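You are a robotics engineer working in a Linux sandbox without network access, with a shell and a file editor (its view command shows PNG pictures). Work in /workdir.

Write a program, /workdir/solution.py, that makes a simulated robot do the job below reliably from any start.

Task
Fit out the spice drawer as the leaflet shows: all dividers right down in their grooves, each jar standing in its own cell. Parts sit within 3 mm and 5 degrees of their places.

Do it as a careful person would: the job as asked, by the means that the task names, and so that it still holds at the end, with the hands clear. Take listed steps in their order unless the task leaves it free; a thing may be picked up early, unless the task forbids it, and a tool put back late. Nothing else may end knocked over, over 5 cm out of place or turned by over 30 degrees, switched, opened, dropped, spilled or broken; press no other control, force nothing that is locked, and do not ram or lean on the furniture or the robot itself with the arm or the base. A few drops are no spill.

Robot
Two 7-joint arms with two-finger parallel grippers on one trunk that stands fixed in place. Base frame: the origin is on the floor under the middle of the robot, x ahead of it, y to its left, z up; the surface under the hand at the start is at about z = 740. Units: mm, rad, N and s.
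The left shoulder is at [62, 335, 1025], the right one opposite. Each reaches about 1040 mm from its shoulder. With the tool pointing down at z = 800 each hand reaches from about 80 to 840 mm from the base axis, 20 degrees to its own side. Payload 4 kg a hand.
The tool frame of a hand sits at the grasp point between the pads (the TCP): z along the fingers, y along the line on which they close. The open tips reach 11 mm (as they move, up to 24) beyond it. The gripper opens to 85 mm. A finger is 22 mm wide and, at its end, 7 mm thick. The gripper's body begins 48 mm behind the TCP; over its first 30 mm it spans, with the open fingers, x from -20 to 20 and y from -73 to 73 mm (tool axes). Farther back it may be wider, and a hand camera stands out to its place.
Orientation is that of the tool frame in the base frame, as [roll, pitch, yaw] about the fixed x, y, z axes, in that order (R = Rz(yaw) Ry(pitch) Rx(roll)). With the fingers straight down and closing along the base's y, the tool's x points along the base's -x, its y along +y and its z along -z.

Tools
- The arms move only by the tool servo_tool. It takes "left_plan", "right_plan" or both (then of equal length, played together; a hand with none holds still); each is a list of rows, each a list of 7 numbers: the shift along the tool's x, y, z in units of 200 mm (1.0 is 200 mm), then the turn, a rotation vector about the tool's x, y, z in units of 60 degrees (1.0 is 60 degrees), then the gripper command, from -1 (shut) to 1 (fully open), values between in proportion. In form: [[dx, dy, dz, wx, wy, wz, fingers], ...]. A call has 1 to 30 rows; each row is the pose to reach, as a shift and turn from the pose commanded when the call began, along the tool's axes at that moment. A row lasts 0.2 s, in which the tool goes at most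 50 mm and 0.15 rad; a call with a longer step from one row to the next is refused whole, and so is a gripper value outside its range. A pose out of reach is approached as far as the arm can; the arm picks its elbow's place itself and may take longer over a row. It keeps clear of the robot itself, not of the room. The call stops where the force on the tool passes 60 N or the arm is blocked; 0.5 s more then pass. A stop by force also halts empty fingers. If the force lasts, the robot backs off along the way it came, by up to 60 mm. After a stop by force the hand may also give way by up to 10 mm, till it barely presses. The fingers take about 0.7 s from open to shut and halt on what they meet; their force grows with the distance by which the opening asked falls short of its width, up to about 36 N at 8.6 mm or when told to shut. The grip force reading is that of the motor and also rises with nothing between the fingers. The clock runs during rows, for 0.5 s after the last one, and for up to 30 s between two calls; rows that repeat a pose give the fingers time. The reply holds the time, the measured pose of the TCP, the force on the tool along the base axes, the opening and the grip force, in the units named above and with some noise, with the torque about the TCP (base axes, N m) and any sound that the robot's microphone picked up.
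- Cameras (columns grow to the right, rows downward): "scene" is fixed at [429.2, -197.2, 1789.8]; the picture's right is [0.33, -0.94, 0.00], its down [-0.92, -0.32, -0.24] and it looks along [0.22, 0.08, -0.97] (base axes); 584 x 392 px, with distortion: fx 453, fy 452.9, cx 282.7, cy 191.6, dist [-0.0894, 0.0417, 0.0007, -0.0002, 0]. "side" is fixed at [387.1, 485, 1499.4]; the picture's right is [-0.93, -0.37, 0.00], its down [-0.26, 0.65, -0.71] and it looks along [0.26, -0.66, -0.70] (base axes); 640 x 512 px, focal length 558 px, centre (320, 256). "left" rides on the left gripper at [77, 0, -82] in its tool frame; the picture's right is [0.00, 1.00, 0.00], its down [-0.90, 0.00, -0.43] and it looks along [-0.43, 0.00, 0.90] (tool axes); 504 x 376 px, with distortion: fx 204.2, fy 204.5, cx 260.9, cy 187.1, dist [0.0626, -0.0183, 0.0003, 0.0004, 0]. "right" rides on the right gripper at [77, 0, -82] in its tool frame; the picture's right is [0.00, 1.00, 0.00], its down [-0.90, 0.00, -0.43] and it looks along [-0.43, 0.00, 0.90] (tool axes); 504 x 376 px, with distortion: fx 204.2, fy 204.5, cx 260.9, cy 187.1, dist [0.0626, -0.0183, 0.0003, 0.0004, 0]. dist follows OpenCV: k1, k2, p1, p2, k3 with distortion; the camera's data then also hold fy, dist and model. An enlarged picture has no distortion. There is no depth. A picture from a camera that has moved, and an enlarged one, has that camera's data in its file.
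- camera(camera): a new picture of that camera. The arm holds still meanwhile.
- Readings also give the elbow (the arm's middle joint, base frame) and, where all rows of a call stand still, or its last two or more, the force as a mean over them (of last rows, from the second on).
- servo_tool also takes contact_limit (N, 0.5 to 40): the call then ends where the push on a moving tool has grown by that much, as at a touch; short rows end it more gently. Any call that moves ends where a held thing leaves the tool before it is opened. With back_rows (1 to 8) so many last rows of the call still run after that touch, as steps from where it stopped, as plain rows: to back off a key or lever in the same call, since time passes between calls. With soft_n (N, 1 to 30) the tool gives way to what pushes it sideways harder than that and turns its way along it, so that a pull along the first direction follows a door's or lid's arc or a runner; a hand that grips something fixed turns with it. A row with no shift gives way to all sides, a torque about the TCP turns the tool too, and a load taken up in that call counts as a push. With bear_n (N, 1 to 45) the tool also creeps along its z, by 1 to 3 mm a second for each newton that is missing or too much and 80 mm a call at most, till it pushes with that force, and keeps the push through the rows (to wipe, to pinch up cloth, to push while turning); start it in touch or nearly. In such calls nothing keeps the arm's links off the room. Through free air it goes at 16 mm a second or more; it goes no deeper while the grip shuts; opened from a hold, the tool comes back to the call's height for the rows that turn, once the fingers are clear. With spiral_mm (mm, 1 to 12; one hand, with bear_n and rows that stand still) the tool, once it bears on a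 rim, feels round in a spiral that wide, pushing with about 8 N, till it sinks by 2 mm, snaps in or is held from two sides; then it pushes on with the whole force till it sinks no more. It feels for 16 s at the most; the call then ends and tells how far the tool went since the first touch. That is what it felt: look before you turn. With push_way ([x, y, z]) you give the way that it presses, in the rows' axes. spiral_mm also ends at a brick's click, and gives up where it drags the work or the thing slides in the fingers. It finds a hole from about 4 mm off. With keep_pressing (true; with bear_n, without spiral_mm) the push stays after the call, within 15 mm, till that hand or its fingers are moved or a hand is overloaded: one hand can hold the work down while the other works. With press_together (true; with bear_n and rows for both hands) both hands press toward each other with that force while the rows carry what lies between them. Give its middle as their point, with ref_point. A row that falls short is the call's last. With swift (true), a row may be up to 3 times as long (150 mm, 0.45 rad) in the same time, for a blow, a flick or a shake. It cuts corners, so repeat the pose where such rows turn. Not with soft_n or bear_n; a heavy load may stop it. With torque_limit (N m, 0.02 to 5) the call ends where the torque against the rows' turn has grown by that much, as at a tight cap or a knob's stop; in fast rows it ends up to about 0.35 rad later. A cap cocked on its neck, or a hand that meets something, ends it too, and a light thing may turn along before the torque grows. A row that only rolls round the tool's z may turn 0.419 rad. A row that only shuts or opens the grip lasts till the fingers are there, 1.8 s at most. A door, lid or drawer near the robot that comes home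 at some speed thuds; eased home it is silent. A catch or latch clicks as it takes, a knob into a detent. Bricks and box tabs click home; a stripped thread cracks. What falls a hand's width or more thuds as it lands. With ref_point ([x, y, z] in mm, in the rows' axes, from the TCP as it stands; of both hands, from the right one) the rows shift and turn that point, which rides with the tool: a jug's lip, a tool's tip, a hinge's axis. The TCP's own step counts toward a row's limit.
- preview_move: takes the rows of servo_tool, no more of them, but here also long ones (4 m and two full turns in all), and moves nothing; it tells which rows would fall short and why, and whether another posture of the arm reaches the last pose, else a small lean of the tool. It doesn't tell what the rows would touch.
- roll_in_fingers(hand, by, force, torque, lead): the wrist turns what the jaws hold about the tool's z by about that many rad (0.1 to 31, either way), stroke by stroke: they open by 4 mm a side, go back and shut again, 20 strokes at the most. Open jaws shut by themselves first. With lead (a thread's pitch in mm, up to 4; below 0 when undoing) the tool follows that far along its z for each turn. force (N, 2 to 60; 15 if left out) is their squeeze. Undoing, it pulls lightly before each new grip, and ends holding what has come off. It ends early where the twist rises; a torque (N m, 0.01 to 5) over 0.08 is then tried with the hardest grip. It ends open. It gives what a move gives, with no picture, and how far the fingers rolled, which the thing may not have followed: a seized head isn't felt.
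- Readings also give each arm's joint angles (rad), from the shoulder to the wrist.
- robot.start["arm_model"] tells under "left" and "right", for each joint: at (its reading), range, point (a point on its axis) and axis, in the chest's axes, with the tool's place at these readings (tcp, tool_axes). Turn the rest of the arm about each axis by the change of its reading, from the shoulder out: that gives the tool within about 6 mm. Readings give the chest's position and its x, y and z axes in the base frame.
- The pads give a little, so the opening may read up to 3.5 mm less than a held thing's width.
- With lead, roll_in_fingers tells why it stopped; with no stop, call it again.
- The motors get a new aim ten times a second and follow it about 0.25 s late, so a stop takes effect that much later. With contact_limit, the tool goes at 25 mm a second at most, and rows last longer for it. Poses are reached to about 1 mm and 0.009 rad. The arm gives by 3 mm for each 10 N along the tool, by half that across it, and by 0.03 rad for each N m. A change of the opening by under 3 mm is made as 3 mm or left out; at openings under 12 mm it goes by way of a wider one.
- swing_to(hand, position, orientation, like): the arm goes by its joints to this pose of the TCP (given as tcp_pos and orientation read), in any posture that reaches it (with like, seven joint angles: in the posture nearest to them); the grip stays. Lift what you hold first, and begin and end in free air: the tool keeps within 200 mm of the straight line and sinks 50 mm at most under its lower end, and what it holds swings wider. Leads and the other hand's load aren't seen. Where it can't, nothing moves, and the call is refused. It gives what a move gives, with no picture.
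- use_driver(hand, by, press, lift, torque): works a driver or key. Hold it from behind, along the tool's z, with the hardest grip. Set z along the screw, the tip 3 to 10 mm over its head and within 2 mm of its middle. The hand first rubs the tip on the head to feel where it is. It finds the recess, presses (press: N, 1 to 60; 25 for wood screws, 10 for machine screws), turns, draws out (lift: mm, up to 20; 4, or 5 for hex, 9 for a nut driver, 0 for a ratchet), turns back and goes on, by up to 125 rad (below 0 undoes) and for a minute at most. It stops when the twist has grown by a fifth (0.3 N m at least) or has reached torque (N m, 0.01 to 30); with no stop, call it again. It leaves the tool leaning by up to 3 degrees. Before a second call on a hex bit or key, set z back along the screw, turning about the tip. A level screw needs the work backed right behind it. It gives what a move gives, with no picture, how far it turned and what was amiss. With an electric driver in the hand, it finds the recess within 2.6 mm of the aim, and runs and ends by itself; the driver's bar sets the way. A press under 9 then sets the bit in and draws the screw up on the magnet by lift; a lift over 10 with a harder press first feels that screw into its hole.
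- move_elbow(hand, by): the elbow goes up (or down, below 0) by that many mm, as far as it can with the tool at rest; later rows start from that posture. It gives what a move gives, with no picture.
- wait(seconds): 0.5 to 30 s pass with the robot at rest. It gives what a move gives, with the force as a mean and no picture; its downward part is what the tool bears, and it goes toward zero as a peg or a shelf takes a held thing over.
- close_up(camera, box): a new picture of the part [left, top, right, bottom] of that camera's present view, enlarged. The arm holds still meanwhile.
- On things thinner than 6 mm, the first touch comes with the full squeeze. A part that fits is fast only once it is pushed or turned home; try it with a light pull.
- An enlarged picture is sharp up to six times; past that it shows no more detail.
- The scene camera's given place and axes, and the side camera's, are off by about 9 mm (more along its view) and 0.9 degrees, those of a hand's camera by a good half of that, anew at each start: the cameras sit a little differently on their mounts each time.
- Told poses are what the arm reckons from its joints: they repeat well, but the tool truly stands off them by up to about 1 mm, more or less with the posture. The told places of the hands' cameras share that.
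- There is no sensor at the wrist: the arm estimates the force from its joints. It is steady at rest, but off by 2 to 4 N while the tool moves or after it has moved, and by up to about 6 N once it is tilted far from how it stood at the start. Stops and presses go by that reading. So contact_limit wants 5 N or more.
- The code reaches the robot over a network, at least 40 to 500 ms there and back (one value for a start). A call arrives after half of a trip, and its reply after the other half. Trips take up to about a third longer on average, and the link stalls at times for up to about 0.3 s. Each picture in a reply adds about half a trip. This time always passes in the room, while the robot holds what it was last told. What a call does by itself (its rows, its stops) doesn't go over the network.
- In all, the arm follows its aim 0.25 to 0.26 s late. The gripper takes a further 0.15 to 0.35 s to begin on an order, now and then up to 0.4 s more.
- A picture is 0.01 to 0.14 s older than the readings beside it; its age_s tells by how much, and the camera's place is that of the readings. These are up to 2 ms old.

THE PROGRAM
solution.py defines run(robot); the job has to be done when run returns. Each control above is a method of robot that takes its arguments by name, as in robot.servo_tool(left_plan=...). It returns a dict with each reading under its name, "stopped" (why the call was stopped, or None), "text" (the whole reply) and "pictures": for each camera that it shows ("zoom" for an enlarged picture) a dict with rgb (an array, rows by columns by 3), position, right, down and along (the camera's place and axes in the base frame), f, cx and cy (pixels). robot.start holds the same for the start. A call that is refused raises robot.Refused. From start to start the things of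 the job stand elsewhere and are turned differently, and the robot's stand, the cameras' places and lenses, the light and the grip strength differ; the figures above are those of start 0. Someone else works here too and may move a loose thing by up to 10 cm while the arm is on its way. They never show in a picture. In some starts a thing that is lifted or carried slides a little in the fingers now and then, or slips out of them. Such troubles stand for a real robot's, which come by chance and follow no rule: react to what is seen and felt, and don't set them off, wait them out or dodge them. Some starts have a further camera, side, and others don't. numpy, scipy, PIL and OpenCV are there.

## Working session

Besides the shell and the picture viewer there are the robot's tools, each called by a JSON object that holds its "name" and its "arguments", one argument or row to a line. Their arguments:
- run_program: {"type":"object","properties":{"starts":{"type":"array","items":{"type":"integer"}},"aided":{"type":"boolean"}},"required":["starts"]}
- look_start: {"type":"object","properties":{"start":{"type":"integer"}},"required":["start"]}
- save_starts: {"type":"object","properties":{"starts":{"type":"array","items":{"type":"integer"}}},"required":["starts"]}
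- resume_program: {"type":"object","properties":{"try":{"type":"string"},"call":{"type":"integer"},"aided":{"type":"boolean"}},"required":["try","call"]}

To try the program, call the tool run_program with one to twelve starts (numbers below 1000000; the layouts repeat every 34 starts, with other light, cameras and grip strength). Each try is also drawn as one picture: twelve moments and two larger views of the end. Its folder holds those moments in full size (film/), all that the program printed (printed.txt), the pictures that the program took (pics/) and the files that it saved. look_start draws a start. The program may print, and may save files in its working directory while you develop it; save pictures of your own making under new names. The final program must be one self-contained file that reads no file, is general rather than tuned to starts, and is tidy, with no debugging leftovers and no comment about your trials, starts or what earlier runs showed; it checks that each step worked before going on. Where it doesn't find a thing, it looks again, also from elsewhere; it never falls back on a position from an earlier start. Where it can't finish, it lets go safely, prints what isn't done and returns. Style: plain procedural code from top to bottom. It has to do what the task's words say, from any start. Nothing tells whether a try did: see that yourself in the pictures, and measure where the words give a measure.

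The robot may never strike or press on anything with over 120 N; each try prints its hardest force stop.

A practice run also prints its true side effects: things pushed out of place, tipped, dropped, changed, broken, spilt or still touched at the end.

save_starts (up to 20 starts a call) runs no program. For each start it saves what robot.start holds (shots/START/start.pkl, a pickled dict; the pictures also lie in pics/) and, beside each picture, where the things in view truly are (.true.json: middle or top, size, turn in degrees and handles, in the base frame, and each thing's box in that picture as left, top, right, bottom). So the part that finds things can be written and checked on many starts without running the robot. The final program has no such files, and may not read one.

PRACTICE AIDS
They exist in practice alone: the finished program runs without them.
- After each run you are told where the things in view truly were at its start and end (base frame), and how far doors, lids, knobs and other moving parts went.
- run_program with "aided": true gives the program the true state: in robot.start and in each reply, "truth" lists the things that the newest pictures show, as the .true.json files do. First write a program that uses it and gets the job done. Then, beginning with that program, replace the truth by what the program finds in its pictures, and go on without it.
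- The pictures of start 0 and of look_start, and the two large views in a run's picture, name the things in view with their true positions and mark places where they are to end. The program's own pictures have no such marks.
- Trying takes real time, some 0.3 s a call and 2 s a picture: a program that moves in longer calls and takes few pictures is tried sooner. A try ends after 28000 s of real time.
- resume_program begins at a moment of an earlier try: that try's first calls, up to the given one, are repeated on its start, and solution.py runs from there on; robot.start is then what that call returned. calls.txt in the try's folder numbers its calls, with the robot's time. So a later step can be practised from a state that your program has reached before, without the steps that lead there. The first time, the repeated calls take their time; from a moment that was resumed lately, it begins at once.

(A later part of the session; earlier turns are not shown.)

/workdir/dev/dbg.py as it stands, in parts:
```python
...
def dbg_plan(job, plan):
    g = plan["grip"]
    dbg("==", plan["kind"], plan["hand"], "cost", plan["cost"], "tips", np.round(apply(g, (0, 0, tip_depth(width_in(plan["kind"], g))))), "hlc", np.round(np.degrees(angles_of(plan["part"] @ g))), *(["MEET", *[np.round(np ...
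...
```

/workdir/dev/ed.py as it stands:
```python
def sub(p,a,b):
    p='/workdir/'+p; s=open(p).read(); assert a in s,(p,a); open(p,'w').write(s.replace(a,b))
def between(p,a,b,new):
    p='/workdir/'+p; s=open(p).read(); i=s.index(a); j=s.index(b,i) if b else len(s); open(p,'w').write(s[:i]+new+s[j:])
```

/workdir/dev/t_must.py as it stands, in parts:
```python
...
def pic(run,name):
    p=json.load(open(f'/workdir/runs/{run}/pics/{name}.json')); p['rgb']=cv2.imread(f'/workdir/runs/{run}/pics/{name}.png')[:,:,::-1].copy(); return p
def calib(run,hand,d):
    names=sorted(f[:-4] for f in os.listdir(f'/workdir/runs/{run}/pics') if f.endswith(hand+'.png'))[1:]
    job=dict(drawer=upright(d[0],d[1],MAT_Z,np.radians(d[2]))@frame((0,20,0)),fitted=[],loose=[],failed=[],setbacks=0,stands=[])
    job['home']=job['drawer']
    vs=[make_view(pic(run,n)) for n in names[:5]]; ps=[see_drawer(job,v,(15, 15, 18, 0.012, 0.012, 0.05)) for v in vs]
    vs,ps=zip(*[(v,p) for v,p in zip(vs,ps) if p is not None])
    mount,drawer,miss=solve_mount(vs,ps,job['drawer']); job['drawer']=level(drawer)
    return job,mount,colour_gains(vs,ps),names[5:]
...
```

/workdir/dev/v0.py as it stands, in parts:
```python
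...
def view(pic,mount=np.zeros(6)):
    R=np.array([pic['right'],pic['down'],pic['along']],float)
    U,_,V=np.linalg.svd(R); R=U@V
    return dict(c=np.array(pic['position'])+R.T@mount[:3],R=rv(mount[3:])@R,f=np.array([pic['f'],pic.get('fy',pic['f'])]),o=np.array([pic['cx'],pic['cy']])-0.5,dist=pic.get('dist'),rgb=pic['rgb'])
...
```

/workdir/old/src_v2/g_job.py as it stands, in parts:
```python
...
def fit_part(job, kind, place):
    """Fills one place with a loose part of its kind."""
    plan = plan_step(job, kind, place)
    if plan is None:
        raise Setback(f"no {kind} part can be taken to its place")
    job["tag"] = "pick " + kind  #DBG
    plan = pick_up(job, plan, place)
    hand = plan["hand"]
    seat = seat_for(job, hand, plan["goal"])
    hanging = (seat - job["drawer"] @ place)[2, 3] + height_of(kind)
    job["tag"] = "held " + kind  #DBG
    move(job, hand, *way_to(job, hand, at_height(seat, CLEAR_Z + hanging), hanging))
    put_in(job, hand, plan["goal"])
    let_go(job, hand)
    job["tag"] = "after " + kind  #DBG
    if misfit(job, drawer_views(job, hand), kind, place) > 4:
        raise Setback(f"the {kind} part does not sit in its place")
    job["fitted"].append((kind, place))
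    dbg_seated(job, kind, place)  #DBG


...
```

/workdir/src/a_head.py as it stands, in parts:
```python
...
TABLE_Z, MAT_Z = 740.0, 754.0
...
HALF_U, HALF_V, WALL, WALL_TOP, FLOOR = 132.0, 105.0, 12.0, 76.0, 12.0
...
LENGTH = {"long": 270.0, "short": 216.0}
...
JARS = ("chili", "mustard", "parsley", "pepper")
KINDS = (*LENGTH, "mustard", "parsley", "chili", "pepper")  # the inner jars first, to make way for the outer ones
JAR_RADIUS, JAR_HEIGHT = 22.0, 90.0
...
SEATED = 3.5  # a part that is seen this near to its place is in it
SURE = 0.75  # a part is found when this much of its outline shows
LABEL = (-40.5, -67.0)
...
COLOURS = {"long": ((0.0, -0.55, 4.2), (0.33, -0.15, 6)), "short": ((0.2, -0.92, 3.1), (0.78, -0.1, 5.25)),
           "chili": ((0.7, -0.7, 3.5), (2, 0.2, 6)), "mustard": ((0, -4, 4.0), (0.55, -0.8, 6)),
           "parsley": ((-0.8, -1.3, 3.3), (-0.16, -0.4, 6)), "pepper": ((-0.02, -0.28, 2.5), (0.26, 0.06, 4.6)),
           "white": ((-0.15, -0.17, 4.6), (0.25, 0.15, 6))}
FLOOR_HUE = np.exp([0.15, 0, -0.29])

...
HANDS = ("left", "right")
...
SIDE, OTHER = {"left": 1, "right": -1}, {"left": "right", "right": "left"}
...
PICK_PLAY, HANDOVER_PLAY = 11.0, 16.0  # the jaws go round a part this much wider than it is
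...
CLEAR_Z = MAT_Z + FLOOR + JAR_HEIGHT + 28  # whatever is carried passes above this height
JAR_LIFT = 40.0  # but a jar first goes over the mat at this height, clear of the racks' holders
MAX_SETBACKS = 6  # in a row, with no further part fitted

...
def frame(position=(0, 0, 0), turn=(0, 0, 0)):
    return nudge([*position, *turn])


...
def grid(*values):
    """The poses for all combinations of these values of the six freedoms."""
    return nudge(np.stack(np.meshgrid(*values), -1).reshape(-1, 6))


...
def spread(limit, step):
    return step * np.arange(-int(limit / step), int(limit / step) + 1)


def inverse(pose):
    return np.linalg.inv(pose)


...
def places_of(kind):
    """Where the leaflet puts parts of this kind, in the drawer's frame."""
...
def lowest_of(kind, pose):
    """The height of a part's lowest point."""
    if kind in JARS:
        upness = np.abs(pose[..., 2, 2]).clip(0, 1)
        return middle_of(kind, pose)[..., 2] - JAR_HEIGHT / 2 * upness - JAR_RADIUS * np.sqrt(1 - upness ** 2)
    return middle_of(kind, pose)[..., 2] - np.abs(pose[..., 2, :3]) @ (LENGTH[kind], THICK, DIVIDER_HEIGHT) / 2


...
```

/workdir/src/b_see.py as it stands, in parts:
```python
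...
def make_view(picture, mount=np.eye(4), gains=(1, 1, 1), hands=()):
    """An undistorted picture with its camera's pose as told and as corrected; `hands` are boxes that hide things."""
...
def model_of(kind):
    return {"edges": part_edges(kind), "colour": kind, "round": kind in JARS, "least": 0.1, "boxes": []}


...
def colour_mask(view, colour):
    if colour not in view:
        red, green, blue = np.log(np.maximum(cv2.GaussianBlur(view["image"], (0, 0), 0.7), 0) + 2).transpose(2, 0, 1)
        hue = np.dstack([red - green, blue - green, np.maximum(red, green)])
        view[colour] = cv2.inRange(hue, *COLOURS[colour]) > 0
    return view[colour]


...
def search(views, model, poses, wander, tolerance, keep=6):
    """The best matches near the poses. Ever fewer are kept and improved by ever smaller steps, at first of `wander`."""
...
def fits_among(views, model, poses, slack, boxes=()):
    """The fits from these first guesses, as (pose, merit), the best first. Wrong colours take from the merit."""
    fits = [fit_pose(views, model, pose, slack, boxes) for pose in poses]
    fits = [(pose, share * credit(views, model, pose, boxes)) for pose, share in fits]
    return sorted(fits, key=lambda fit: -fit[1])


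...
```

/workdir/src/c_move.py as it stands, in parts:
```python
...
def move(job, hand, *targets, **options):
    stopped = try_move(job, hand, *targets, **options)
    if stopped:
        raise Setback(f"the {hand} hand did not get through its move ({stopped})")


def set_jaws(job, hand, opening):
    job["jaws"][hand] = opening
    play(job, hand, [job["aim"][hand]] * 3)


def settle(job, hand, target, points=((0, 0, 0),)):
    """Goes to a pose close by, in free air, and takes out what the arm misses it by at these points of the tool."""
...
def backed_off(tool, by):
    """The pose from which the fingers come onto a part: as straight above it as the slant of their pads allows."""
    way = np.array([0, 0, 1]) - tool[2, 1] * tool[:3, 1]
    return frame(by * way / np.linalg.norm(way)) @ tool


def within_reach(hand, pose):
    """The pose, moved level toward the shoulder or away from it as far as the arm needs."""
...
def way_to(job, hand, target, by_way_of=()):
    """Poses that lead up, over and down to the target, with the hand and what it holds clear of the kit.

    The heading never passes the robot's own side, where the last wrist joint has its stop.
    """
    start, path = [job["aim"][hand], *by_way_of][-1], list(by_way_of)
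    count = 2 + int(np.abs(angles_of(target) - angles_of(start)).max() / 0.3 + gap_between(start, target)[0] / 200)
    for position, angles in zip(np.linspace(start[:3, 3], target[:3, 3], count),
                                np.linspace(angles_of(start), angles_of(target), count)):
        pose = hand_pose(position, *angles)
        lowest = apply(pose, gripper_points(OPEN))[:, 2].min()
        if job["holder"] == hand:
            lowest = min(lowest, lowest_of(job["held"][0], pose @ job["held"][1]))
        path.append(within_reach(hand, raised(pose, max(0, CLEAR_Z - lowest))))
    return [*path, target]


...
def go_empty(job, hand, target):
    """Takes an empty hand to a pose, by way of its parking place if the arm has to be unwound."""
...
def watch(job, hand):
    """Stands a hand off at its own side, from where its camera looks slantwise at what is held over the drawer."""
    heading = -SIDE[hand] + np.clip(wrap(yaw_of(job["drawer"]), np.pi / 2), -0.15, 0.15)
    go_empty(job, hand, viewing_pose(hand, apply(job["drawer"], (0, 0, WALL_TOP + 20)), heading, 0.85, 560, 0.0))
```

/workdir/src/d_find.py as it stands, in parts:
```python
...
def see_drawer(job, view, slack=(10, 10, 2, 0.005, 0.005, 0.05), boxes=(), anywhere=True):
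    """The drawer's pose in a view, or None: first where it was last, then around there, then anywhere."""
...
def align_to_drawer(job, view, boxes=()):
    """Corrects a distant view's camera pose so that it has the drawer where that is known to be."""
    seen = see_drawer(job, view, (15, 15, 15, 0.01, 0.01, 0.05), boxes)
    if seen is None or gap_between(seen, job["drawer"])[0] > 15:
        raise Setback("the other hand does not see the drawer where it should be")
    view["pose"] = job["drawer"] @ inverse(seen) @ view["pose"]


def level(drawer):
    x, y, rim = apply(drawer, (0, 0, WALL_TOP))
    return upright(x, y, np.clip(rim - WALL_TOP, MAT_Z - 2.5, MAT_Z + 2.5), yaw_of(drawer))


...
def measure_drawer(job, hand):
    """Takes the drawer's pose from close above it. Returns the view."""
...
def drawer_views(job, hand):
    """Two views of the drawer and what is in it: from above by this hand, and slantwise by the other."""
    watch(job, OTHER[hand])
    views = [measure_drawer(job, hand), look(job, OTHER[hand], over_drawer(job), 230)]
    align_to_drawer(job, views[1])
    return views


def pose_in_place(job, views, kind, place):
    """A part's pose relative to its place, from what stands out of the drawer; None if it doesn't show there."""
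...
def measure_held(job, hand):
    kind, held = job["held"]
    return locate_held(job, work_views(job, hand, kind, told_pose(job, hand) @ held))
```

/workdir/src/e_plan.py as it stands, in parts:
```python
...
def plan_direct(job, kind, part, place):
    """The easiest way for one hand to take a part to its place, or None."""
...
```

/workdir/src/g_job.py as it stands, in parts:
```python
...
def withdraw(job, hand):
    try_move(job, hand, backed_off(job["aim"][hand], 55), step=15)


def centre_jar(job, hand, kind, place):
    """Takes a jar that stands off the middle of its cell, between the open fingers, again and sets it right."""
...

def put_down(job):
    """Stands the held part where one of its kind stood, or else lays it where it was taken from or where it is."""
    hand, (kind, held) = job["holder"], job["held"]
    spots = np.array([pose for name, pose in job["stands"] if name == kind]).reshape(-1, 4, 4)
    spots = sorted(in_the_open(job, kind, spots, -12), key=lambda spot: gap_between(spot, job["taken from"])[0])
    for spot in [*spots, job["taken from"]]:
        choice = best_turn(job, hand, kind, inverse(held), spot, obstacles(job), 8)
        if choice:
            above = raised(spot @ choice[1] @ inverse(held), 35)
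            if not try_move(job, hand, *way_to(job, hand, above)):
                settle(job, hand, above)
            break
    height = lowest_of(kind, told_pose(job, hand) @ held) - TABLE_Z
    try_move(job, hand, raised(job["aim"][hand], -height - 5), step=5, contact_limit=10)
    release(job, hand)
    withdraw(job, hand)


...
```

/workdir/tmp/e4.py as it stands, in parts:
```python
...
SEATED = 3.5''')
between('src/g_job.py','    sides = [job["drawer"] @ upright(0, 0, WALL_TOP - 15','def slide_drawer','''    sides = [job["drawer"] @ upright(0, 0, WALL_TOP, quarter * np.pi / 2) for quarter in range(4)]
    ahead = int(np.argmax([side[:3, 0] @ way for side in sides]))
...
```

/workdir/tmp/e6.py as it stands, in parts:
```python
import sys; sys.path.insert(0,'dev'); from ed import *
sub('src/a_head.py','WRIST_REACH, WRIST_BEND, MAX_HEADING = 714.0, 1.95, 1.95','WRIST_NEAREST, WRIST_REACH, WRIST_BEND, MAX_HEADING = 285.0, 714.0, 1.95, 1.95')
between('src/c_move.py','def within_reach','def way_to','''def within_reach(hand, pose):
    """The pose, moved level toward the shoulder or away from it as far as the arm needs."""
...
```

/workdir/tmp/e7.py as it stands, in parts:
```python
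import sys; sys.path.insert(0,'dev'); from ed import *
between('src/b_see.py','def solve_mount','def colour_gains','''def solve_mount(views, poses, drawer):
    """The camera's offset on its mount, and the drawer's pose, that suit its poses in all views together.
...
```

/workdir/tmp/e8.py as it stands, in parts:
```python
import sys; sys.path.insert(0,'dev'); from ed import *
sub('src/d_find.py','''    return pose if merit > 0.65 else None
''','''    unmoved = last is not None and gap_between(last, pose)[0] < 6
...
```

View /workdir/tmp/hues.png

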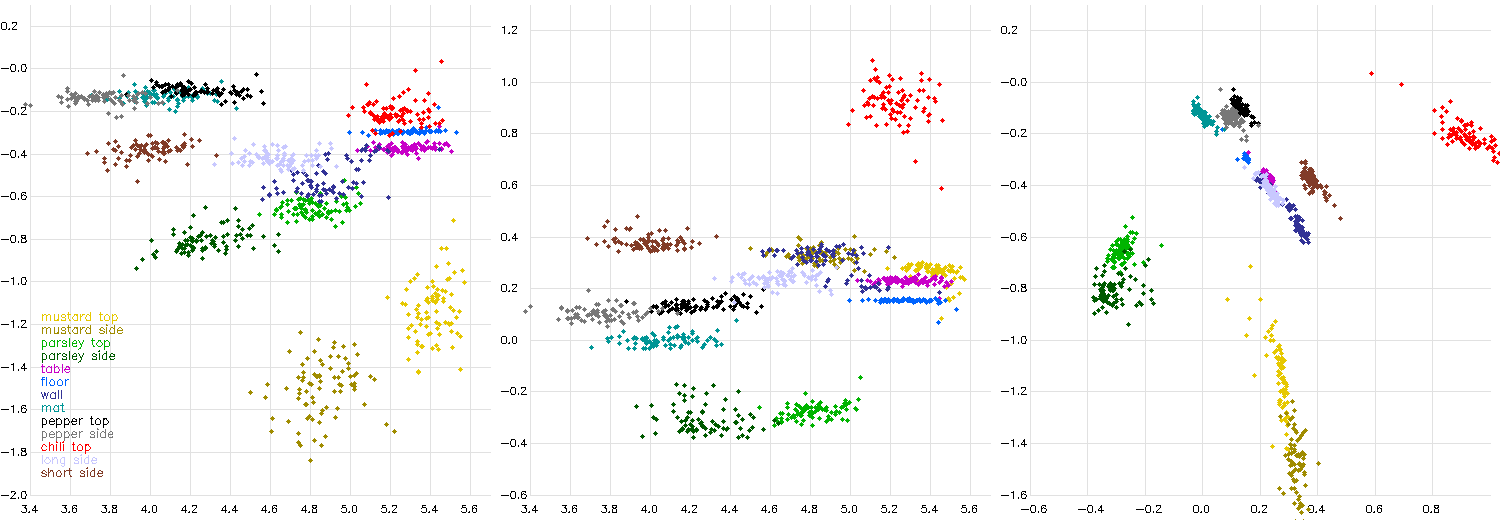

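```bash
cd /workdir && cat > dev/t_hist.py <<'E'
import sys
__name__='x'
exec(open('/workdir/dev/t_must.py').read())
LAST={}
def dbg(*a):
    if a[0]=='  misfit': LAST['m']=a[3]
def dbg_drawer(*a): pass
def true_err(*a): return ''
D={110:(693,-50,-89),111:(655,-112,-90),112:(629,-61,175),115:(703,-123,-9),116:(736,-85,-4),117:(700,-106,-89)}
for s in map(int,sys.argv[1:]):
    run=f'042_start{s}'; M={}
    for h in HANDS: job,*M[h],_=calib(run,h,D[s])
    names=sorted(f[:-4] for f in os.listdir(f'/workdir/runs/{run}/pics') if f.endswith('.png'))
    zs=[i for i,n in enumerate(names) if n.endswith('zoom')][-27:]
    print('==',s)
    for i in zs:
        own=names[i-1].split('_')[1]
        if own not in HANDS: continue
        job['fitted']=[(k,p) for k in LENGTH for p in places_of(k)]
        v=[make_view(pic(run,names[i-1]),*M[own]),make_view(pic(run,names[i]),*M[OTHER[own]])]
        d=see_drawer(job,v[0])
        if d is None: continue
        job['drawer']=level(d)
        try: align_to_drawer(job,v[1])
        except Setback: print(names[i],'no align'); continue
        out=[]
        for k in KINDS[2:]:
            o=pose_in_place(job,v,k,places_of(k)[0])
            if o is not None and abs(o[2,3])<4: out.append(f'{k[:3]} {o[0,3]:5.1f},{o[1,3]:5.1f} ({LAST["m"]:.2f})')
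        if out: print(names[i],own[0],np.round(job['drawer'][:2,3]),' | '.join(out),flush=True)
E
(OMP_NUM_THREADS=1 timeout 560 python3 dev/t_hist.py 115 111 > tmp/h0.txt & OMP_NUM_THREADS=1 timeout 560 python3 dev/t_hist.py 110 117 > tmp/h1.txt; wait) 2>&1 | tail; cat tmp/h0.txt tmp/h1.txt
```

```text
== 115
321_zoom l [678. -98.] mus   0.0, -0.2 (0.53)
325_zoom l [678. -98.] mus  -0.7, -0.4 (0.88)
362_zoom r [677. -99.] mus  -0.6, -0.0 (0.91)
389_zoom l [677. -98.] mus  -0.7, -0.3 (0.70)
392_zoom l [677. -98.] mus  -0.9, -0.2 (0.78)
398_zoom l [677. -98.] mus  -0.4,  0.3 (0.81)
404_zoom l [677. -99.] mus  -0.1,  0.0 (0.75) | par  -1.8, -0.0 (0.51)
411_zoom l [677. -98.] mus  -0.3,  0.1 (0.74) | par   0.5,  0.5 (0.51)
415_zoom l [677. -99.] mus  -0.6, -0.4 (0.90) | par   0.5,  0.3 (0.69)
428_zoom l [678. -99.] mus  -2.0, -2.0 (0.97) | par   0.7,  0.4 (0.91)
431_zoom l [678. -99.] mus  -2.0, -2.0 (0.96) | par   0.8,  0.6 (0.91)
436_zoom l [678. -99.] mus  -1.9, -1.8 (0.95) | par   0.9,  0.7 (0.89)
441_zoom l [677. -99.] mus  -1.9, -2.0 (0.93) | par   1.2,  0.7 (0.80) | chi   0.2, -1.0 (0.68)
445_zoom l [678. -99.] mus  -2.3, -2.3 (0.96) | par   0.9,  0.5 (0.65) | chi  -0.1, -0.8 (0.65)
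459_zoom l [677. -99.] mus  -2.5, -2.5 (0.77) | chi  -0.5, -1.5 (0.83)
462_zoom l [677. -99.] mus  -2.1, -1.8 (0.90) | chi  -0.3, -1.3 (0.95)
466_zoom l [677. -99.] mus  -2.0, -1.6 (0.91) | par   0.4,  0.6 (0.70) | chi  -0.5, -1.8 (0.91) | pep   1.1,  1.2 (0.56)
471_zoom l [677. -99.] mus  -2.5, -2.9 (0.95) | par   0.8,  0.7 (0.82) | chi   0.1, -0.1 (0.91) | pep   2.2,  1.5 (0.68)
478_zoom l [677. -99.] mus  -1.8, -1.1 (0.98) | par   0.7,  0.8 (0.86) | chi   0.4,  0.5 (0.93) | pep  -0.4, -0.4 (0.62)
482_zoom l [677. -99.] mus  -2.2, -2.3 (0.97) | par   0.9,  0.6 (0.77) | chi  -0.1, -0.7 (0.62) | pep  -0.0, -0.2 (0.78)
498_zoom l [ 704. -103.] mus  -2.3, -2.2 (0.97) | par   0.5,  0.2 (0.71) | chi  -0.3, -0.8 (0.62) | pep  -0.2,  0.1 (0.74)
== 111
324_zoom l [ 674. -112.] mus  -1.6,  0.0 (0.97)
349_zoom l [ 674. -111.] par   2.3,  1.2 (0.53)
356_zoom l [ 674. -111.] par  -0.7, -0.2 (0.56)
360_zoom l [ 674. -112.] mus  -1.7,  0.0 (0.98) | par  -1.4, -0.3 (0.95)
373_zoom l [ 674. -111.] mus  -2.0,  0.3 (0.95) | par  -1.3, -0.3 (0.94)
376_zoom l [ 674. -111.] mus  -1.7,  0.3 (0.89) | par  -1.3, -0.1 (0.91)
380_zoom l [ 674. -111.] mus  -1.4,  0.5 (0.85) | par  -1.3, -0.2 (0.93)
385_zoom l [ 674. -111.] mus  -1.8,  0.4 (0.90) | par  -1.6, -0.1 (0.93) | chi   0.6,  0.2 (0.62)
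389_zoom l [ 674. -112.] mus  -1.7, -0.0 (0.97) | par  -1.3, -0.3 (0.91) | chi  -0.3,  0.6 (0.92)
401_zoom l [ 674. -111.] chi  -2.9,  2.2 (0.54)
404_zoom l [ 674. -110.] chi  -1.6,  1.4 (0.86)
413_zoom l [ 674. -110.] pep   2.1,  2.1 (0.70)
421_zoom l [ 674. -110.] pep   0.2,  1.3 (0.63)
425_zoom l [ 674. -112.] mus  -1.8, -0.0 (0.97) | par  -1.4, -0.3 (0.90) | chi  -0.4,  0.6 (0.90) | pep  -0.1,  1.1 (0.65)
427_zoom l [ 674. -112.] mus  -1.8, -0.0 (0.95) | par  -1.4, -0.4 (0.89) | chi  -0.3,  0.6 (0.92) | pep   0.0,  1.3 (0.70)
== 110
310_zoom l [669. -49.] mus   1.7, -1.9 (0.69)
318_zoom l [669. -49.] mus  -1.0, -0.1 (0.62)
322_zoom l [669. -50.] mus  -1.1, -0.7 (0.93)
349_zoom l [669. -49.] par  -0.4,  1.6 (0.61)
357_zoom l [669. -49.] par  -0.0,  1.8 (0.68)
364_zoom l [669. -49.] par  -0.3,  1.5 (0.68)
373_zoom l [669. -50.] mus  -1.2, -0.7 (0.90) | par  -2.0,  0.3 (0.85)
385_zoom l [669. -50.] mus  -1.0, -0.7 (0.84) | par  -1.8,  0.3 (0.88)
388_zoom l [669. -49.] mus  -0.9, -0.6 (0.82) | par  -1.8,  0.5 (0.89)
392_zoom l [669. -49.] mus  -0.9, -0.6 (0.82) | par  -1.9,  0.4 (0.86)
398_zoom l [669. -49.] mus  -1.0, -0.6 (0.85) | par  -2.2,  0.4 (0.88) | chi   1.1,  0.2 (0.64)
402_zoom l [669. -50.] mus  -1.3, -0.7 (0.93) | par  -2.0,  0.4 (0.85) | chi   0.1,  0.4 (0.91)
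422_zoom l [669. -49.] mus  -1.1, -1.1 (0.55) | par  -1.4,  0.3 (0.59) | chi  -0.8,  0.7 (0.91)
426_zoom l [669. -49.] chi  -0.6,  0.6 (0.89)
431_zoom l [670. -49.] pep   1.3, -1.4 (0.68)
439_zoom l [669. -49.] pep   0.2,  0.9 (0.70)
443_zoom l [669. -50.] mus  -1.4, -0.7 (0.89) | par  -2.0,  0.3 (0.83) | chi   0.2,  0.2 (0.89) | pep  -0.4,  0.6 (0.77)
459_zoom l [706. -49.] mus  -1.2, -1.3 (0.92) | par  -1.8, -0.2 (0.88) | chi   0.0, -0.1 (0.89) | pep  -0.4,  0.3 (0.85)
== 117
403_zoom l [ 682. -107.] mus  -0.4,  0.7 (0.51)
419_zoom l [ 683. -107.] mus  -1.0, -1.1 (0.88)
435_zoom l [ 682. -106.] mus   1.0, -2.4 (0.55)
444_zoom l [ 683. -106.] par  -0.8,  0.7 (0.62)
448_zoom l [ 682. -107.] mus  -1.0, -1.1 (0.84) | par  -1.4,  1.1 (0.86)
461_zoom l [ 682. -107.] mus  -0.8, -1.1 (0.91) | par  -1.1,  1.0 (0.82)
464_zoom l [ 682. -107.] mus  -0.7, -1.2 (0.93) | par  -1.2,  1.0 (0.91)
468_zoom l [ 682. -107.] mus  -0.9, -1.1 (0.95) | par  -1.3,  1.0 (0.89)
473_zoom l [ 683. -107.] mus  -0.9, -1.0 (0.88) | par  -1.4,  1.0 (0.86) | chi   0.5, -1.6 (0.62)
481_zoom l [ 683. -107.] mus  -0.9, -1.0 (0.88) | par  -1.5,  1.0 (0.90) | chi   0.1,  0.7 (0.62)
485_zoom l [ 682. -107.] mus  -1.0, -1.1 (0.84) | par  -1.4,  1.1 (0.88) | chi  -0.8,  1.1 (0.93)
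509_zoom l [ 682. -106.] pep   1.5,  1.8 (0.68)
517_zoom l [ 682. -106.] pep   1.3,  1.2 (0.65)
525_zoom l [ 682. -106.] pep   1.0,  1.5 (0.74)
534_zoom l [ 683. -107.] mus  -0.9, -1.3 (0.88) | par  -1.3,  1.0 (0.86) | chi  -0.8,  1.1 (0.89)
557_zoom r [ 684. -107.] mus  -0.9, -1.7 (0.85) | par  -1.1,  0.9 (0.78) | chi  -0.3,  0.5 (0.93) | pep  -0.0,  1.5 (0.71)
573_zoom l [ 718. -105.] mus  -1.0, -1.3 (0.98) | par  -1.2,  1.0 (0.85) | chi  -0.8,  0.9 (0.91) | pep  -0.7,  0.9 (0.69)
```

```bash
cd /workdir && sed -n 408,432p runs/042_start115/calls.txt | tr '\n' ';'; ls runs/042_start115/pics | grep -E "^4[012].*png" | tr '\n' ' '; python3 - <<'E'
import cv2,numpy as np,os
d='/workdir/runs/042_start115/pics/'
fs=[f for f in sorted(os.listdir(d)) if f.endswith('png') and 409<=int(f[:3])<=428]
ims=[]
for f in fs:
    im=cv2.resize(cv2.imread(d+f),(504,376)); cv2.putText(im,f,(5,18),0,0.6,(255,0,255),2); ims.append(im)
while len(ims)%3: ims.append(ims[0]*0)
cv2.imwrite('/workdir/tmp/m115.png',np.vstack([np.hstack(ims[i:i+3]) for i in range(0,len(ims),3)]))
E
```

```text
408 846.0 s servo_tool;409 848.7 s servo_tool;410 850.1 s servo_tool;411 856.4 s servo_tool;412 856.7 s camera;413 857.2 s close_up;414 861.0 s servo_tool;415 861.3 s camera;416 861.8 s close_up;417 863.7 s servo_tool;418 866.8 s servo_tool;419 867.1 s camera;420 867.7 s close_up;421 870.6 s servo_tool;422 871.6 s servo_tool;423 873.4 s servo_tool;424 873.7 s camera;425 874.2 s close_up;426 876.4 s servo_tool;427 877.5 s servo_tool;428 879.4 s servo_tool;429 880.4 s servo_tool;430 882.2 s servo_tool;431 882.5 s camera;432 883.1 s close_up;403_left.png 404_zoom.png 410_left.png 411_zoom.png 414_left.png 415_zoom.png 417_left.png 421_left.png 427_left.png 428_zoom.png 
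```

View /workdir/tmp/m115.png

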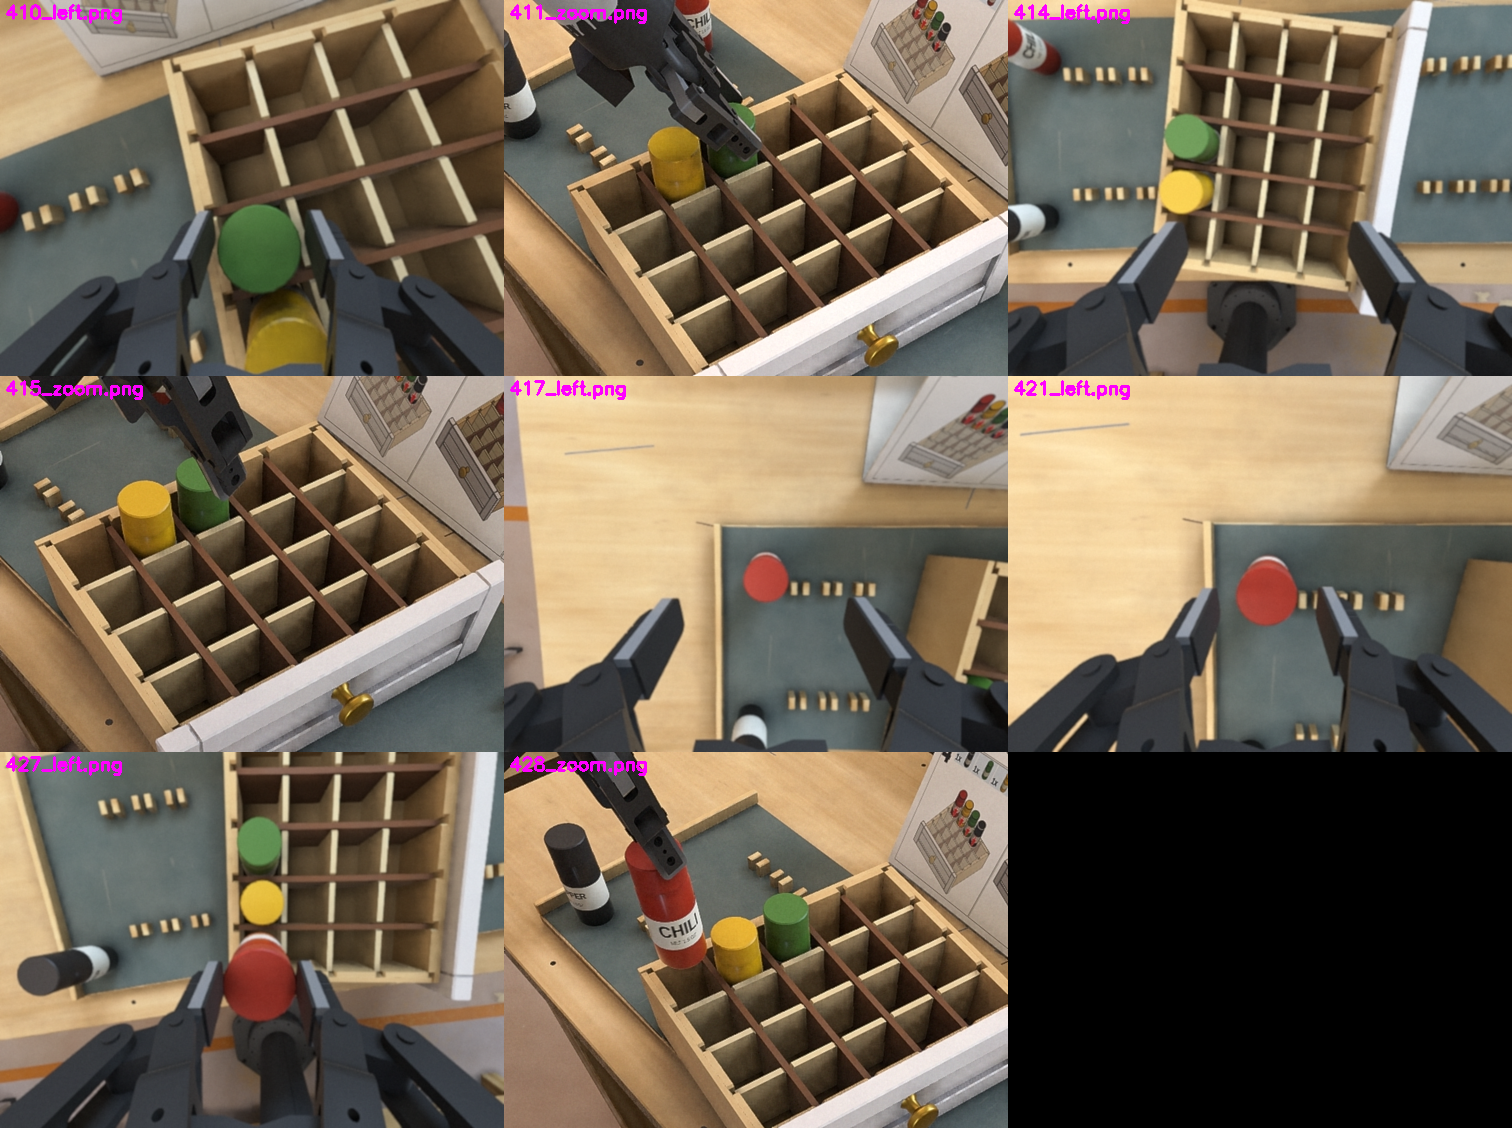

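```bash
cd /workdir && cat > dev/t_115.py <<'E'
import sys
__name__='x'
exec(open('/workdir/dev/t_must.py').read())
def dbg(*a): pass
def dbg_drawer(*a): pass
run='042_start115'; M={}
for h in HANDS: job,*M[h],_=calib(run,h,(703,-123,-9))
job['fitted']=[(k,p) for k in LENGTH for p in places_of(k)]
for a,b in (('427_left','428_zoom'),('430_left','431_zoom')):
    v=[make_view(pic(run,a),*M['left']),make_view(pic(run,b),*M['right'])]
    job['drawer']=level(see_drawer(job,v[0])); align_to_drawer(job,v[1])
    P=job['drawer']@places_of('chili')[0]@grid(spread(12,4),spread(12,4),np.arange(40,150,5),0,0,0)
    m=model_of('chili'); G=search(v,m,P,(3,3,3,0.1,0.1,0),4)
    p,merit=fits_among(v,m,G,(3,3,3,0.1,0.1,0.01))[0]
    cam=v[0]['told']; tcp=cam[:3,3]-77*(-cam[:3,1]*0.9-cam[:3,2]*0.43)+82*(cam[:3,2]*0.9-cam[:3,1]*0.43)
    print(a,'chili top',p[:3,3],'tilt',np.degrees(np.arccos(p[2,2])).round(1),'bottom',lowest_of('chili',p).round(1),'CLEAR_Z',CLEAR_Z,'jar tops',MAT_Z+FLOOR+90,merit,'tcp',tcp)
for n in ('417_left','421_left'):
    cam=make_view(pic(run,n))['told']; print(n,cam[:3,3]-77*(-cam[:3,1]*0.9-cam[:3,2]*0.43)+82*(cam[:3,2]*0.9-cam[:3,1]*0.43))
E
OMP_NUM_THREADS=1 python3 dev/t_115.py; sed -n 415,434p runs/042_start115/calls.txt | tr '\n' ';'; grep -h "INHAND.*jar" runs/0[23]*/printed.txt | sed -E 's/.*jar //' | sort | uniq -c | sort -k1nr | head -40
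```

```text
427_left chili top [580.28  -3.5  945.43] tilt 2.0 bottom 854.7 CLEAR_Z 884.0 jar tops 856.0 0.7727272727272727 tcp [579.37  -3.48 963.31]
430_left chili top [581.94  -3.36 927.61] tilt 0.2 bottom 837.5 CLEAR_Z 884.0 jar tops 856.0 0.7224356650960493 tcp [581.83  -3.4  945.45]
417_left [810.57 213.05 940.52]
421_left [811.19 211.08 888.41]
415 861.3 s camera;416 861.8 s close_up;417 863.7 s servo_tool;418 866.8 s servo_tool;419 867.1 s camera;420 867.7 s close_up;421 870.6 s servo_tool;422 871.6 s servo_tool;423 873.4 s servo_tool;424 873.7 s camera;425 874.2 s close_up;426 876.4 s servo_tool;427 877.5 s servo_tool;428 879.4 s servo_tool;429 880.4 s servo_tool;430 882.2 s servo_tool;431 882.5 s camera;432 883.1 s close_up;433 885.1 s servo_tool;434 888.0 s servo_tool;      3 [-0.6, -1.3, 3.5] tilt 1
      3 [0.1, -0.5, 3.6] tilt 0
      3 [0.7, 0.5, 3.8] tilt 0
      3 [1.2, 1.0, -3.9] tilt 1
      3 [2.3, -0.2, -25.1] tilt 1
      3 [2.4, -0.2, -3.3] tilt 59
      3 [3.0, 0.0, 2.3] tilt 50
      3 [3.5, -1.5, -1.7] tilt 68
      3 [4.1, -0.5, 1.3] tilt 19
      2 [-0.0, -0.9, 4.8] tilt 1
      2 [-0.3, -0.4, 5.0] tilt 1
      2 [-0.3, -1.3, 4.4] tilt 1
      2 [-0.9, -1.1, 3.4] tilt 1
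      2 [-1.8, -0.3, -6.7] tilt 1
      2 [-6.3, -5.8, -22.8] tilt 6
      2 [0.1, -0.1, 3.7] tilt 1
      2 [0.3, -0.3, 3.7] tilt 1
      2 [0.5, -1.1, -4.0] tilt 1
      2 [0.9, -0.2, -23.4] tilt 2
      2 [1.0, -1.6, 3.2] tilt 1
      2 [1.4, -0.5, 3.9] tilt 1
      2 [2.3, 0.2, -3.3] tilt 2
      2 [2.6, 0.5, 2.6] tilt 1
      2 [3.3, 1.0, -24.8] tilt 2
      1 [-0.0, -0.9, 3.8] tilt 1
      1 [-0.0, -1.7, -14.8] tilt 0
      1 [-0.0, -1.9, 4.5] tilt 0
      1 [-0.0, -2.1, 3.4] tilt 0
      1 [-0.0, -3.2, -12.1] tilt 0
      1 [-0.0, 1.9, -14.5] tilt 0
      1 [-0.1, -0.2, -15.9] tilt 0
      1 [-0.1, -0.6, -18.5] tilt 0
      1 [-0.1, -0.9, -15.4] tilt 0
      1 [-0.1, -2.1, 3.0] tilt 1
      1 [-0.1, 0.1, -10.2] tilt 0
      1 [-0.1, 1.5, -16.9] tilt 0
      1 [-0.1, 1.7, -12.8] tilt 0
      1 [-0.2, -0.4, -13.1] tilt 0
      1 [-0.2, -0.4, -16.4] tilt 0
      1 [-0.2, -0.5, -11.5] tilt 0
```

```bash
cd /workdir && cp -r src old/src_042 && python3 - <<'E'
import sys; sys.path.insert(0,'dev')
from ed import *
a,b,c,d,g=('src/a_head.py','src/b_see.py','src/c_move.py','src/d_find.py','src/g_job.py')
sub(a,'''"parsley": ((-0.8, -1.3, 3.3), (-0.16, -0.4, 6)), "pepper": ((-0.02, -0.28, 2.5), (0.26, 0.06, 4.6)),
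           "white": ((-0.15, -0.17, 4.6), (0.25, 0.15, 6))}
''','''"parsley": ((-0.8, -1.3, 3.3), (-0.05, -0.4, 6)), "pepper": ((-0.02, -0.28, 2.5), (0.26, 0.06, 4.6)),
           "white": ((-0.15, -0.17, 4.6), (0.25, 0.15, 6))}
# The same for those that turn paler in a bright light.
PALE_COLOURS = {"long": ((-0.12, -0.4, 5.4), (0.33, -0.08, 6)), "chili": ((0.45, -0.3, 5.15), (2, 0.3, 6)),
                "mustard": ((-0.1, -4, 5.35), (0.35, -0.55, 6)), "pepper": ((0.06, -0.24, 4.6), (0.26, 0.06, 4.8))}
''')
sub(a,'''SURE = 0.75''','''OFF_CENTRE = 2.3  # but a jar that is this far from the middle of its cell is set right
SURE = 0.75''')
sub(a,'''MAX_SETBACKS = 6''','''JAR_SAG = 10.0  # and then this much higher, as it may hang low in the fingers
MAX_SETBACKS = 6''')
sub(b,'''        view[colour] = cv2.inRange(hue, *COLOURS[colour]) > 0
''','''        view[colour] = np.any([cv2.inRange(hue, *table[colour]) for table in (COLOURS, PALE_COLOURS)
                               if colour in table], axis=0)
''')
sub(c,'''            lowest = min(lowest, lowest_of(job["held"][0], pose @ job["held"][1]))
''','''            kind, held = job["held"]
            lowest = min(lowest, lowest_of(kind, pose @ held) - JAR_SAG * (kind in JARS))
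''')
sub(g,'''def put_down(job):
''','''def true_up_jars(job):
    """Sets right the jars that have been pushed aside in their cells since they were put in."""
    views = drawer_views(job, job["measured by"])
    offsets = [(kind, place, pose_in_place(job, views, kind, place)) for kind, place in job["fitted"] if kind in JARS]
    for kind, place, offset in offsets:
        others = {**job, "fitted": [step for step in job["fitted"] if step[0] != kind]}
        is_off = offset is not None and np.linalg.norm(offset[:2, 3]) > OFF_CENTRE
        plan = is_off and plan_direct(others, kind, job["drawer"] @ place, place)
        if plan:
            dbg("TRUEUP", kind, offset[:2, 3]); dbg_plan(job, plan)  #DBG
            hand, grip = plan["hand"], place @ inverse(plan["part"]) @ job["drawer"] @ place @ plan["grip"]
            watch(job, OTHER[hand])
            measure_drawer(job, hand)
            tool = job["drawer"] @ place @ frame(offset[:3, 3] * (0.5, 0.5, 0)) @ plan["grip"]
            go_empty(job, hand, within_reach(hand, backed_off(tool, 110)))
            set_jaws(job, hand, 2 * JAR_RADIUS + PICK_PLAY)
            settle(job, hand, backed_off(tool, 55))
            move(job, hand, tool, step=10, contact_limit=10)
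            centre_jar(job, hand, kind, place)
            withdraw(job, hand)


def put_down(job):
''')
sub(g,'''hand, grip = plan["hand"], place @ inverse(plan["part"]) @ job["drawer"] @ place @ plan["grip"]''','''hand = plan["hand"]''')
E
grep -n "fit_part(job, \*steps_left" -B3 -A6 src/g_job.py; grep -n "CLEAR_Z =\|JAR_LIFT =\|JAR_SAG =" src/a_head.py; cat dev/t_hist.py | head -0; OMP_NUM_THREADS=1 python3 dev/t_hist.py 112 | cut -c1-120 | head -30
```

```text
394-        if any(is_astray(job, *part) for part in job["loose"]):
395-            survey(job)
396-    while steps_left(job):
397:        fit_part(job, *steps_left(job)[0])
398-    job["tag"] = "back"  #DBG
399-    slide_drawer(job, job["home"], 25)
400-    check_drawer(job)
401-    clear_hands(job)
402-
403-
60:CLEAR_Z = MAT_Z + FLOOR + JAR_HEIGHT + 28  # whatever is carried passes above this height
61:JAR_LIFT = 40.0  # but a jar first goes over the mat at this height, clear of the racks' holders
62:JAR_SAG = 10.0  # and then this much higher, as it may hang low in the fingers
== 112
338_zoom l [628. -82.] mus  -1.4,  0.9 (0.80)
381_zoom l [628. -81.] mus  -1.6,  1.0 (0.90)
384_zoom l [628. -81.] mus  -1.7,  1.0 (0.89)
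388_zoom l [627. -81.] mus  -2.0,  1.0 (0.74)
393_zoom l [628. -81.] mus  -1.5,  1.1 (0.89)
400_zoom l [628. -81.] mus  -1.5,  1.2 (0.90)
404_zoom l [628. -81.] mus  -1.0,  1.0 (0.89) | par   0.4,  0.2 (0.89)
419_zoom l [628. -82.] par   0.0, -0.1 (0.59)
423_zoom l [628. -81.] par   2.7,  2.9 (0.83)
428_zoom l [627. -81.] mus  -0.9,  0.4 (0.62) | par  -1.5, -2.8 (0.89)
433_zoom l [628. -82.] mus  -1.2,  0.9 (0.89) | par   0.3,  0.1 (0.89) | chi   1.6, -1.0 (0.86)
444_zoom l [628. -81.] mus  -1.4,  1.0 (0.91) | par   0.3,  0.3 (0.94) | chi   1.1, -1.4 (0.89)
447_zoom no align
451_zoom no align
487_zoom l [628. -81.] mus  -1.4,  0.9 (0.91) | par   0.2,  0.2 (0.94) | chi   1.0, -1.5 (0.90)
491_zoom no align
502_zoom no align
509_zoom no align
513_zoom l [628. -82.] mus  -1.2,  0.9 (0.85) | par   0.6,  0.2 (0.93) | chi   1.6, -1.1 (0.86) | pep   1.3, -0.0 (0.79)
515_zoom l [628. -82.] mus  -1.2,  0.9 (0.86) | par   0.5,  0.1 (0.90) | chi   1.4, -1.0 (0.88) | pep   1.3, -0.1 (0.80)
```

```bash
cd /workdir; ls; ls src dev old; cat mk.sh final.sh; wc -l src/*.py solution.py; diff -r old/src_042 src
```

```text
callat.sh
dev
ev.sh
final.sh
mk.sh
old
pics
runs
sh.sh
shots
solution.py
src
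start0
sum.sh
tmp
dev:
aided1.py
base0.py
check042.py
dbg.py
ed.py
exp_drop.py
inj.py
lastpics.py
lib.py
logv.py
mont.py
plain.py
probe.py
run2.py
run3.py
score.py
seed.py
t1.py
t2.py
t3.py
t_115.py
t_67.py
t_69.py
t_75.py
t_86.py
t_8691.py
t_cal.py
t_cal2.py
t_cal3.py
t_cal4.py
t_cal5.py
t_cand.py
t_cast.py
t_cast2.py
t_cast3.py
t_cast4.py
t_cast5.py
t_clear.py
t_col.py
t_col2.py
t_col3.py
t_det.py
t_drag.py
t_drawer.py
t_fall.py
t_feat.py
t_feat2.py
t_hand.py
t_hist.py
t_hold.py
t_hues.py
t_hues2.py
t_jar.py
t_jar2.py
t_m.py
t_must.py
t_pd.py
t_pd2.py
t_pd3.py
t_perch.py
t_plan.py
t_plans.py
t_road.py
t_set.py
t_show.py
t_states.py
t_survey.py
t_top.py
t_wb.py
t_why.py
t_xsec.py
truth.py
v0.py

old:
d_move.py
dev1
final_032.py
final_042.py
src1
src_021
src_025
src_031
src_035
src_038
src_042
src_v2

src:
a_head.py
b_see.py
c_move.py
d_find.py
e_plan.py
g_job.py
#!/bin/sh
cd /workdir && cat src/*.py dev/dbg.py ${1:+dev/$1} > solution.py && python3 -c "import solution" && wc -l solution.py
#!/bin/sh
cd /workdir && cat src/*.py | grep -v '#DBG' > solution.py && python3 -c "import solution" && wc -l solution.py && awk 'length>120{print FILENAME": "FNR": "length}' solution.py
   372 src/a_head.py
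   276 src/b_see.py
   174 src/c_move.py
   350 src/d_find.py
   253 src/e_plan.py
   433 src/g_job.py
  1796 solution.py
  3654 total
diff -r old/src_042/a_head.py src/a_head.py
32a33
> OFF_CENTRE = 2.3  # but a jar that is this far from the middle of its cell is set right
38c39
<            "parsley": ((-0.8, -1.3, 3.3), (-0.16, -0.4, 6)), "pepper": ((-0.02, -0.28, 2.5), (0.26, 0.06, 4.6)),
---
>            "parsley": ((-0.8, -1.3, 3.3), (-0.05, -0.4, 6)), "pepper": ((-0.02, -0.28, 2.5), (0.26, 0.06, 4.6)),
39a41,43
> # The same for those that turn paler in a bright light.
> PALE_COLOURS = {"long": ((-0.12, -0.4, 5.4), (0.33, -0.08, 6)), "chili": ((0.45, -0.3, 5.15), (2, 0.3, 6)),
>                 "mustard": ((-0.1, -4, 5.35), (0.35, -0.55, 6)), "pepper": ((0.06, -0.24, 4.6), (0.26, 0.06, 4.8))}
57a62
> JAR_SAG = 10.0  # and then this much higher, as it may hang low in the fingers
diff -r old/src_042/b_see.py src/b_see.py
68c68,69
<         view[colour] = cv2.inRange(hue, *COLOURS[colour]) > 0
---
>         view[colour] = np.any([cv2.inRange(hue, *table[colour]) for table in (COLOURS, PALE_COLOURS)
>                                if colour in table], axis=0)
diff -r old/src_042/c_move.py src/c_move.py
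115c115,116
<             lowest = min(lowest, lowest_of(job["held"][0], pose @ job["held"][1]))
---
>             kind, held = job["held"]
>             lowest = min(lowest, lowest_of(kind, pose @ held) - JAR_SAG * (kind in JARS))
diff -r old/src_042/g_job.py src/g_job.py
224a225,246
> def true_up_jars(job):
>     """Sets right the jars that have been pushed aside in their cells since they were put in."""
>     views = drawer_views(job, job["measured by"])
>     offsets = [(kind, place, pose_in_place(job, views, kind, place)) for kind, place in job["fitted"] if kind in JARS]
>     for kind, place, offset in offsets:
>         others = {**job, "fitted": [step for step in job["fitted"] if step[0] != kind]}
>         is_off = offset is not None and np.linalg.norm(offset[:2, 3]) > OFF_CENTRE
>         plan = is_off and plan_direct(others, kind, job["drawer"] @ place, place)
>         if plan:
>             dbg("TRUEUP", kind, offset[:2, 3]); dbg_plan(job, plan)  #DBG
>             hand = plan["hand"]
>             watch(job, OTHER[hand])
>             measure_drawer(job, hand)
>             tool = job["drawer"] @ place @ frame(offset[:3, 3] * (0.5, 0.5, 0)) @ plan["grip"]
>             go_empty(job, hand, within_reach(hand, backed_off(tool, 110)))
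>             set_jaws(job, hand, 2 * JAR_RADIUS + PICK_PLAY)
>             settle(job, hand, backed_off(tool, 55))
>             move(job, hand, tool, step=10, contact_limit=10)
>             centre_jar(job, hand, kind, place)
>             withdraw(job, hand)
> 
> 
```

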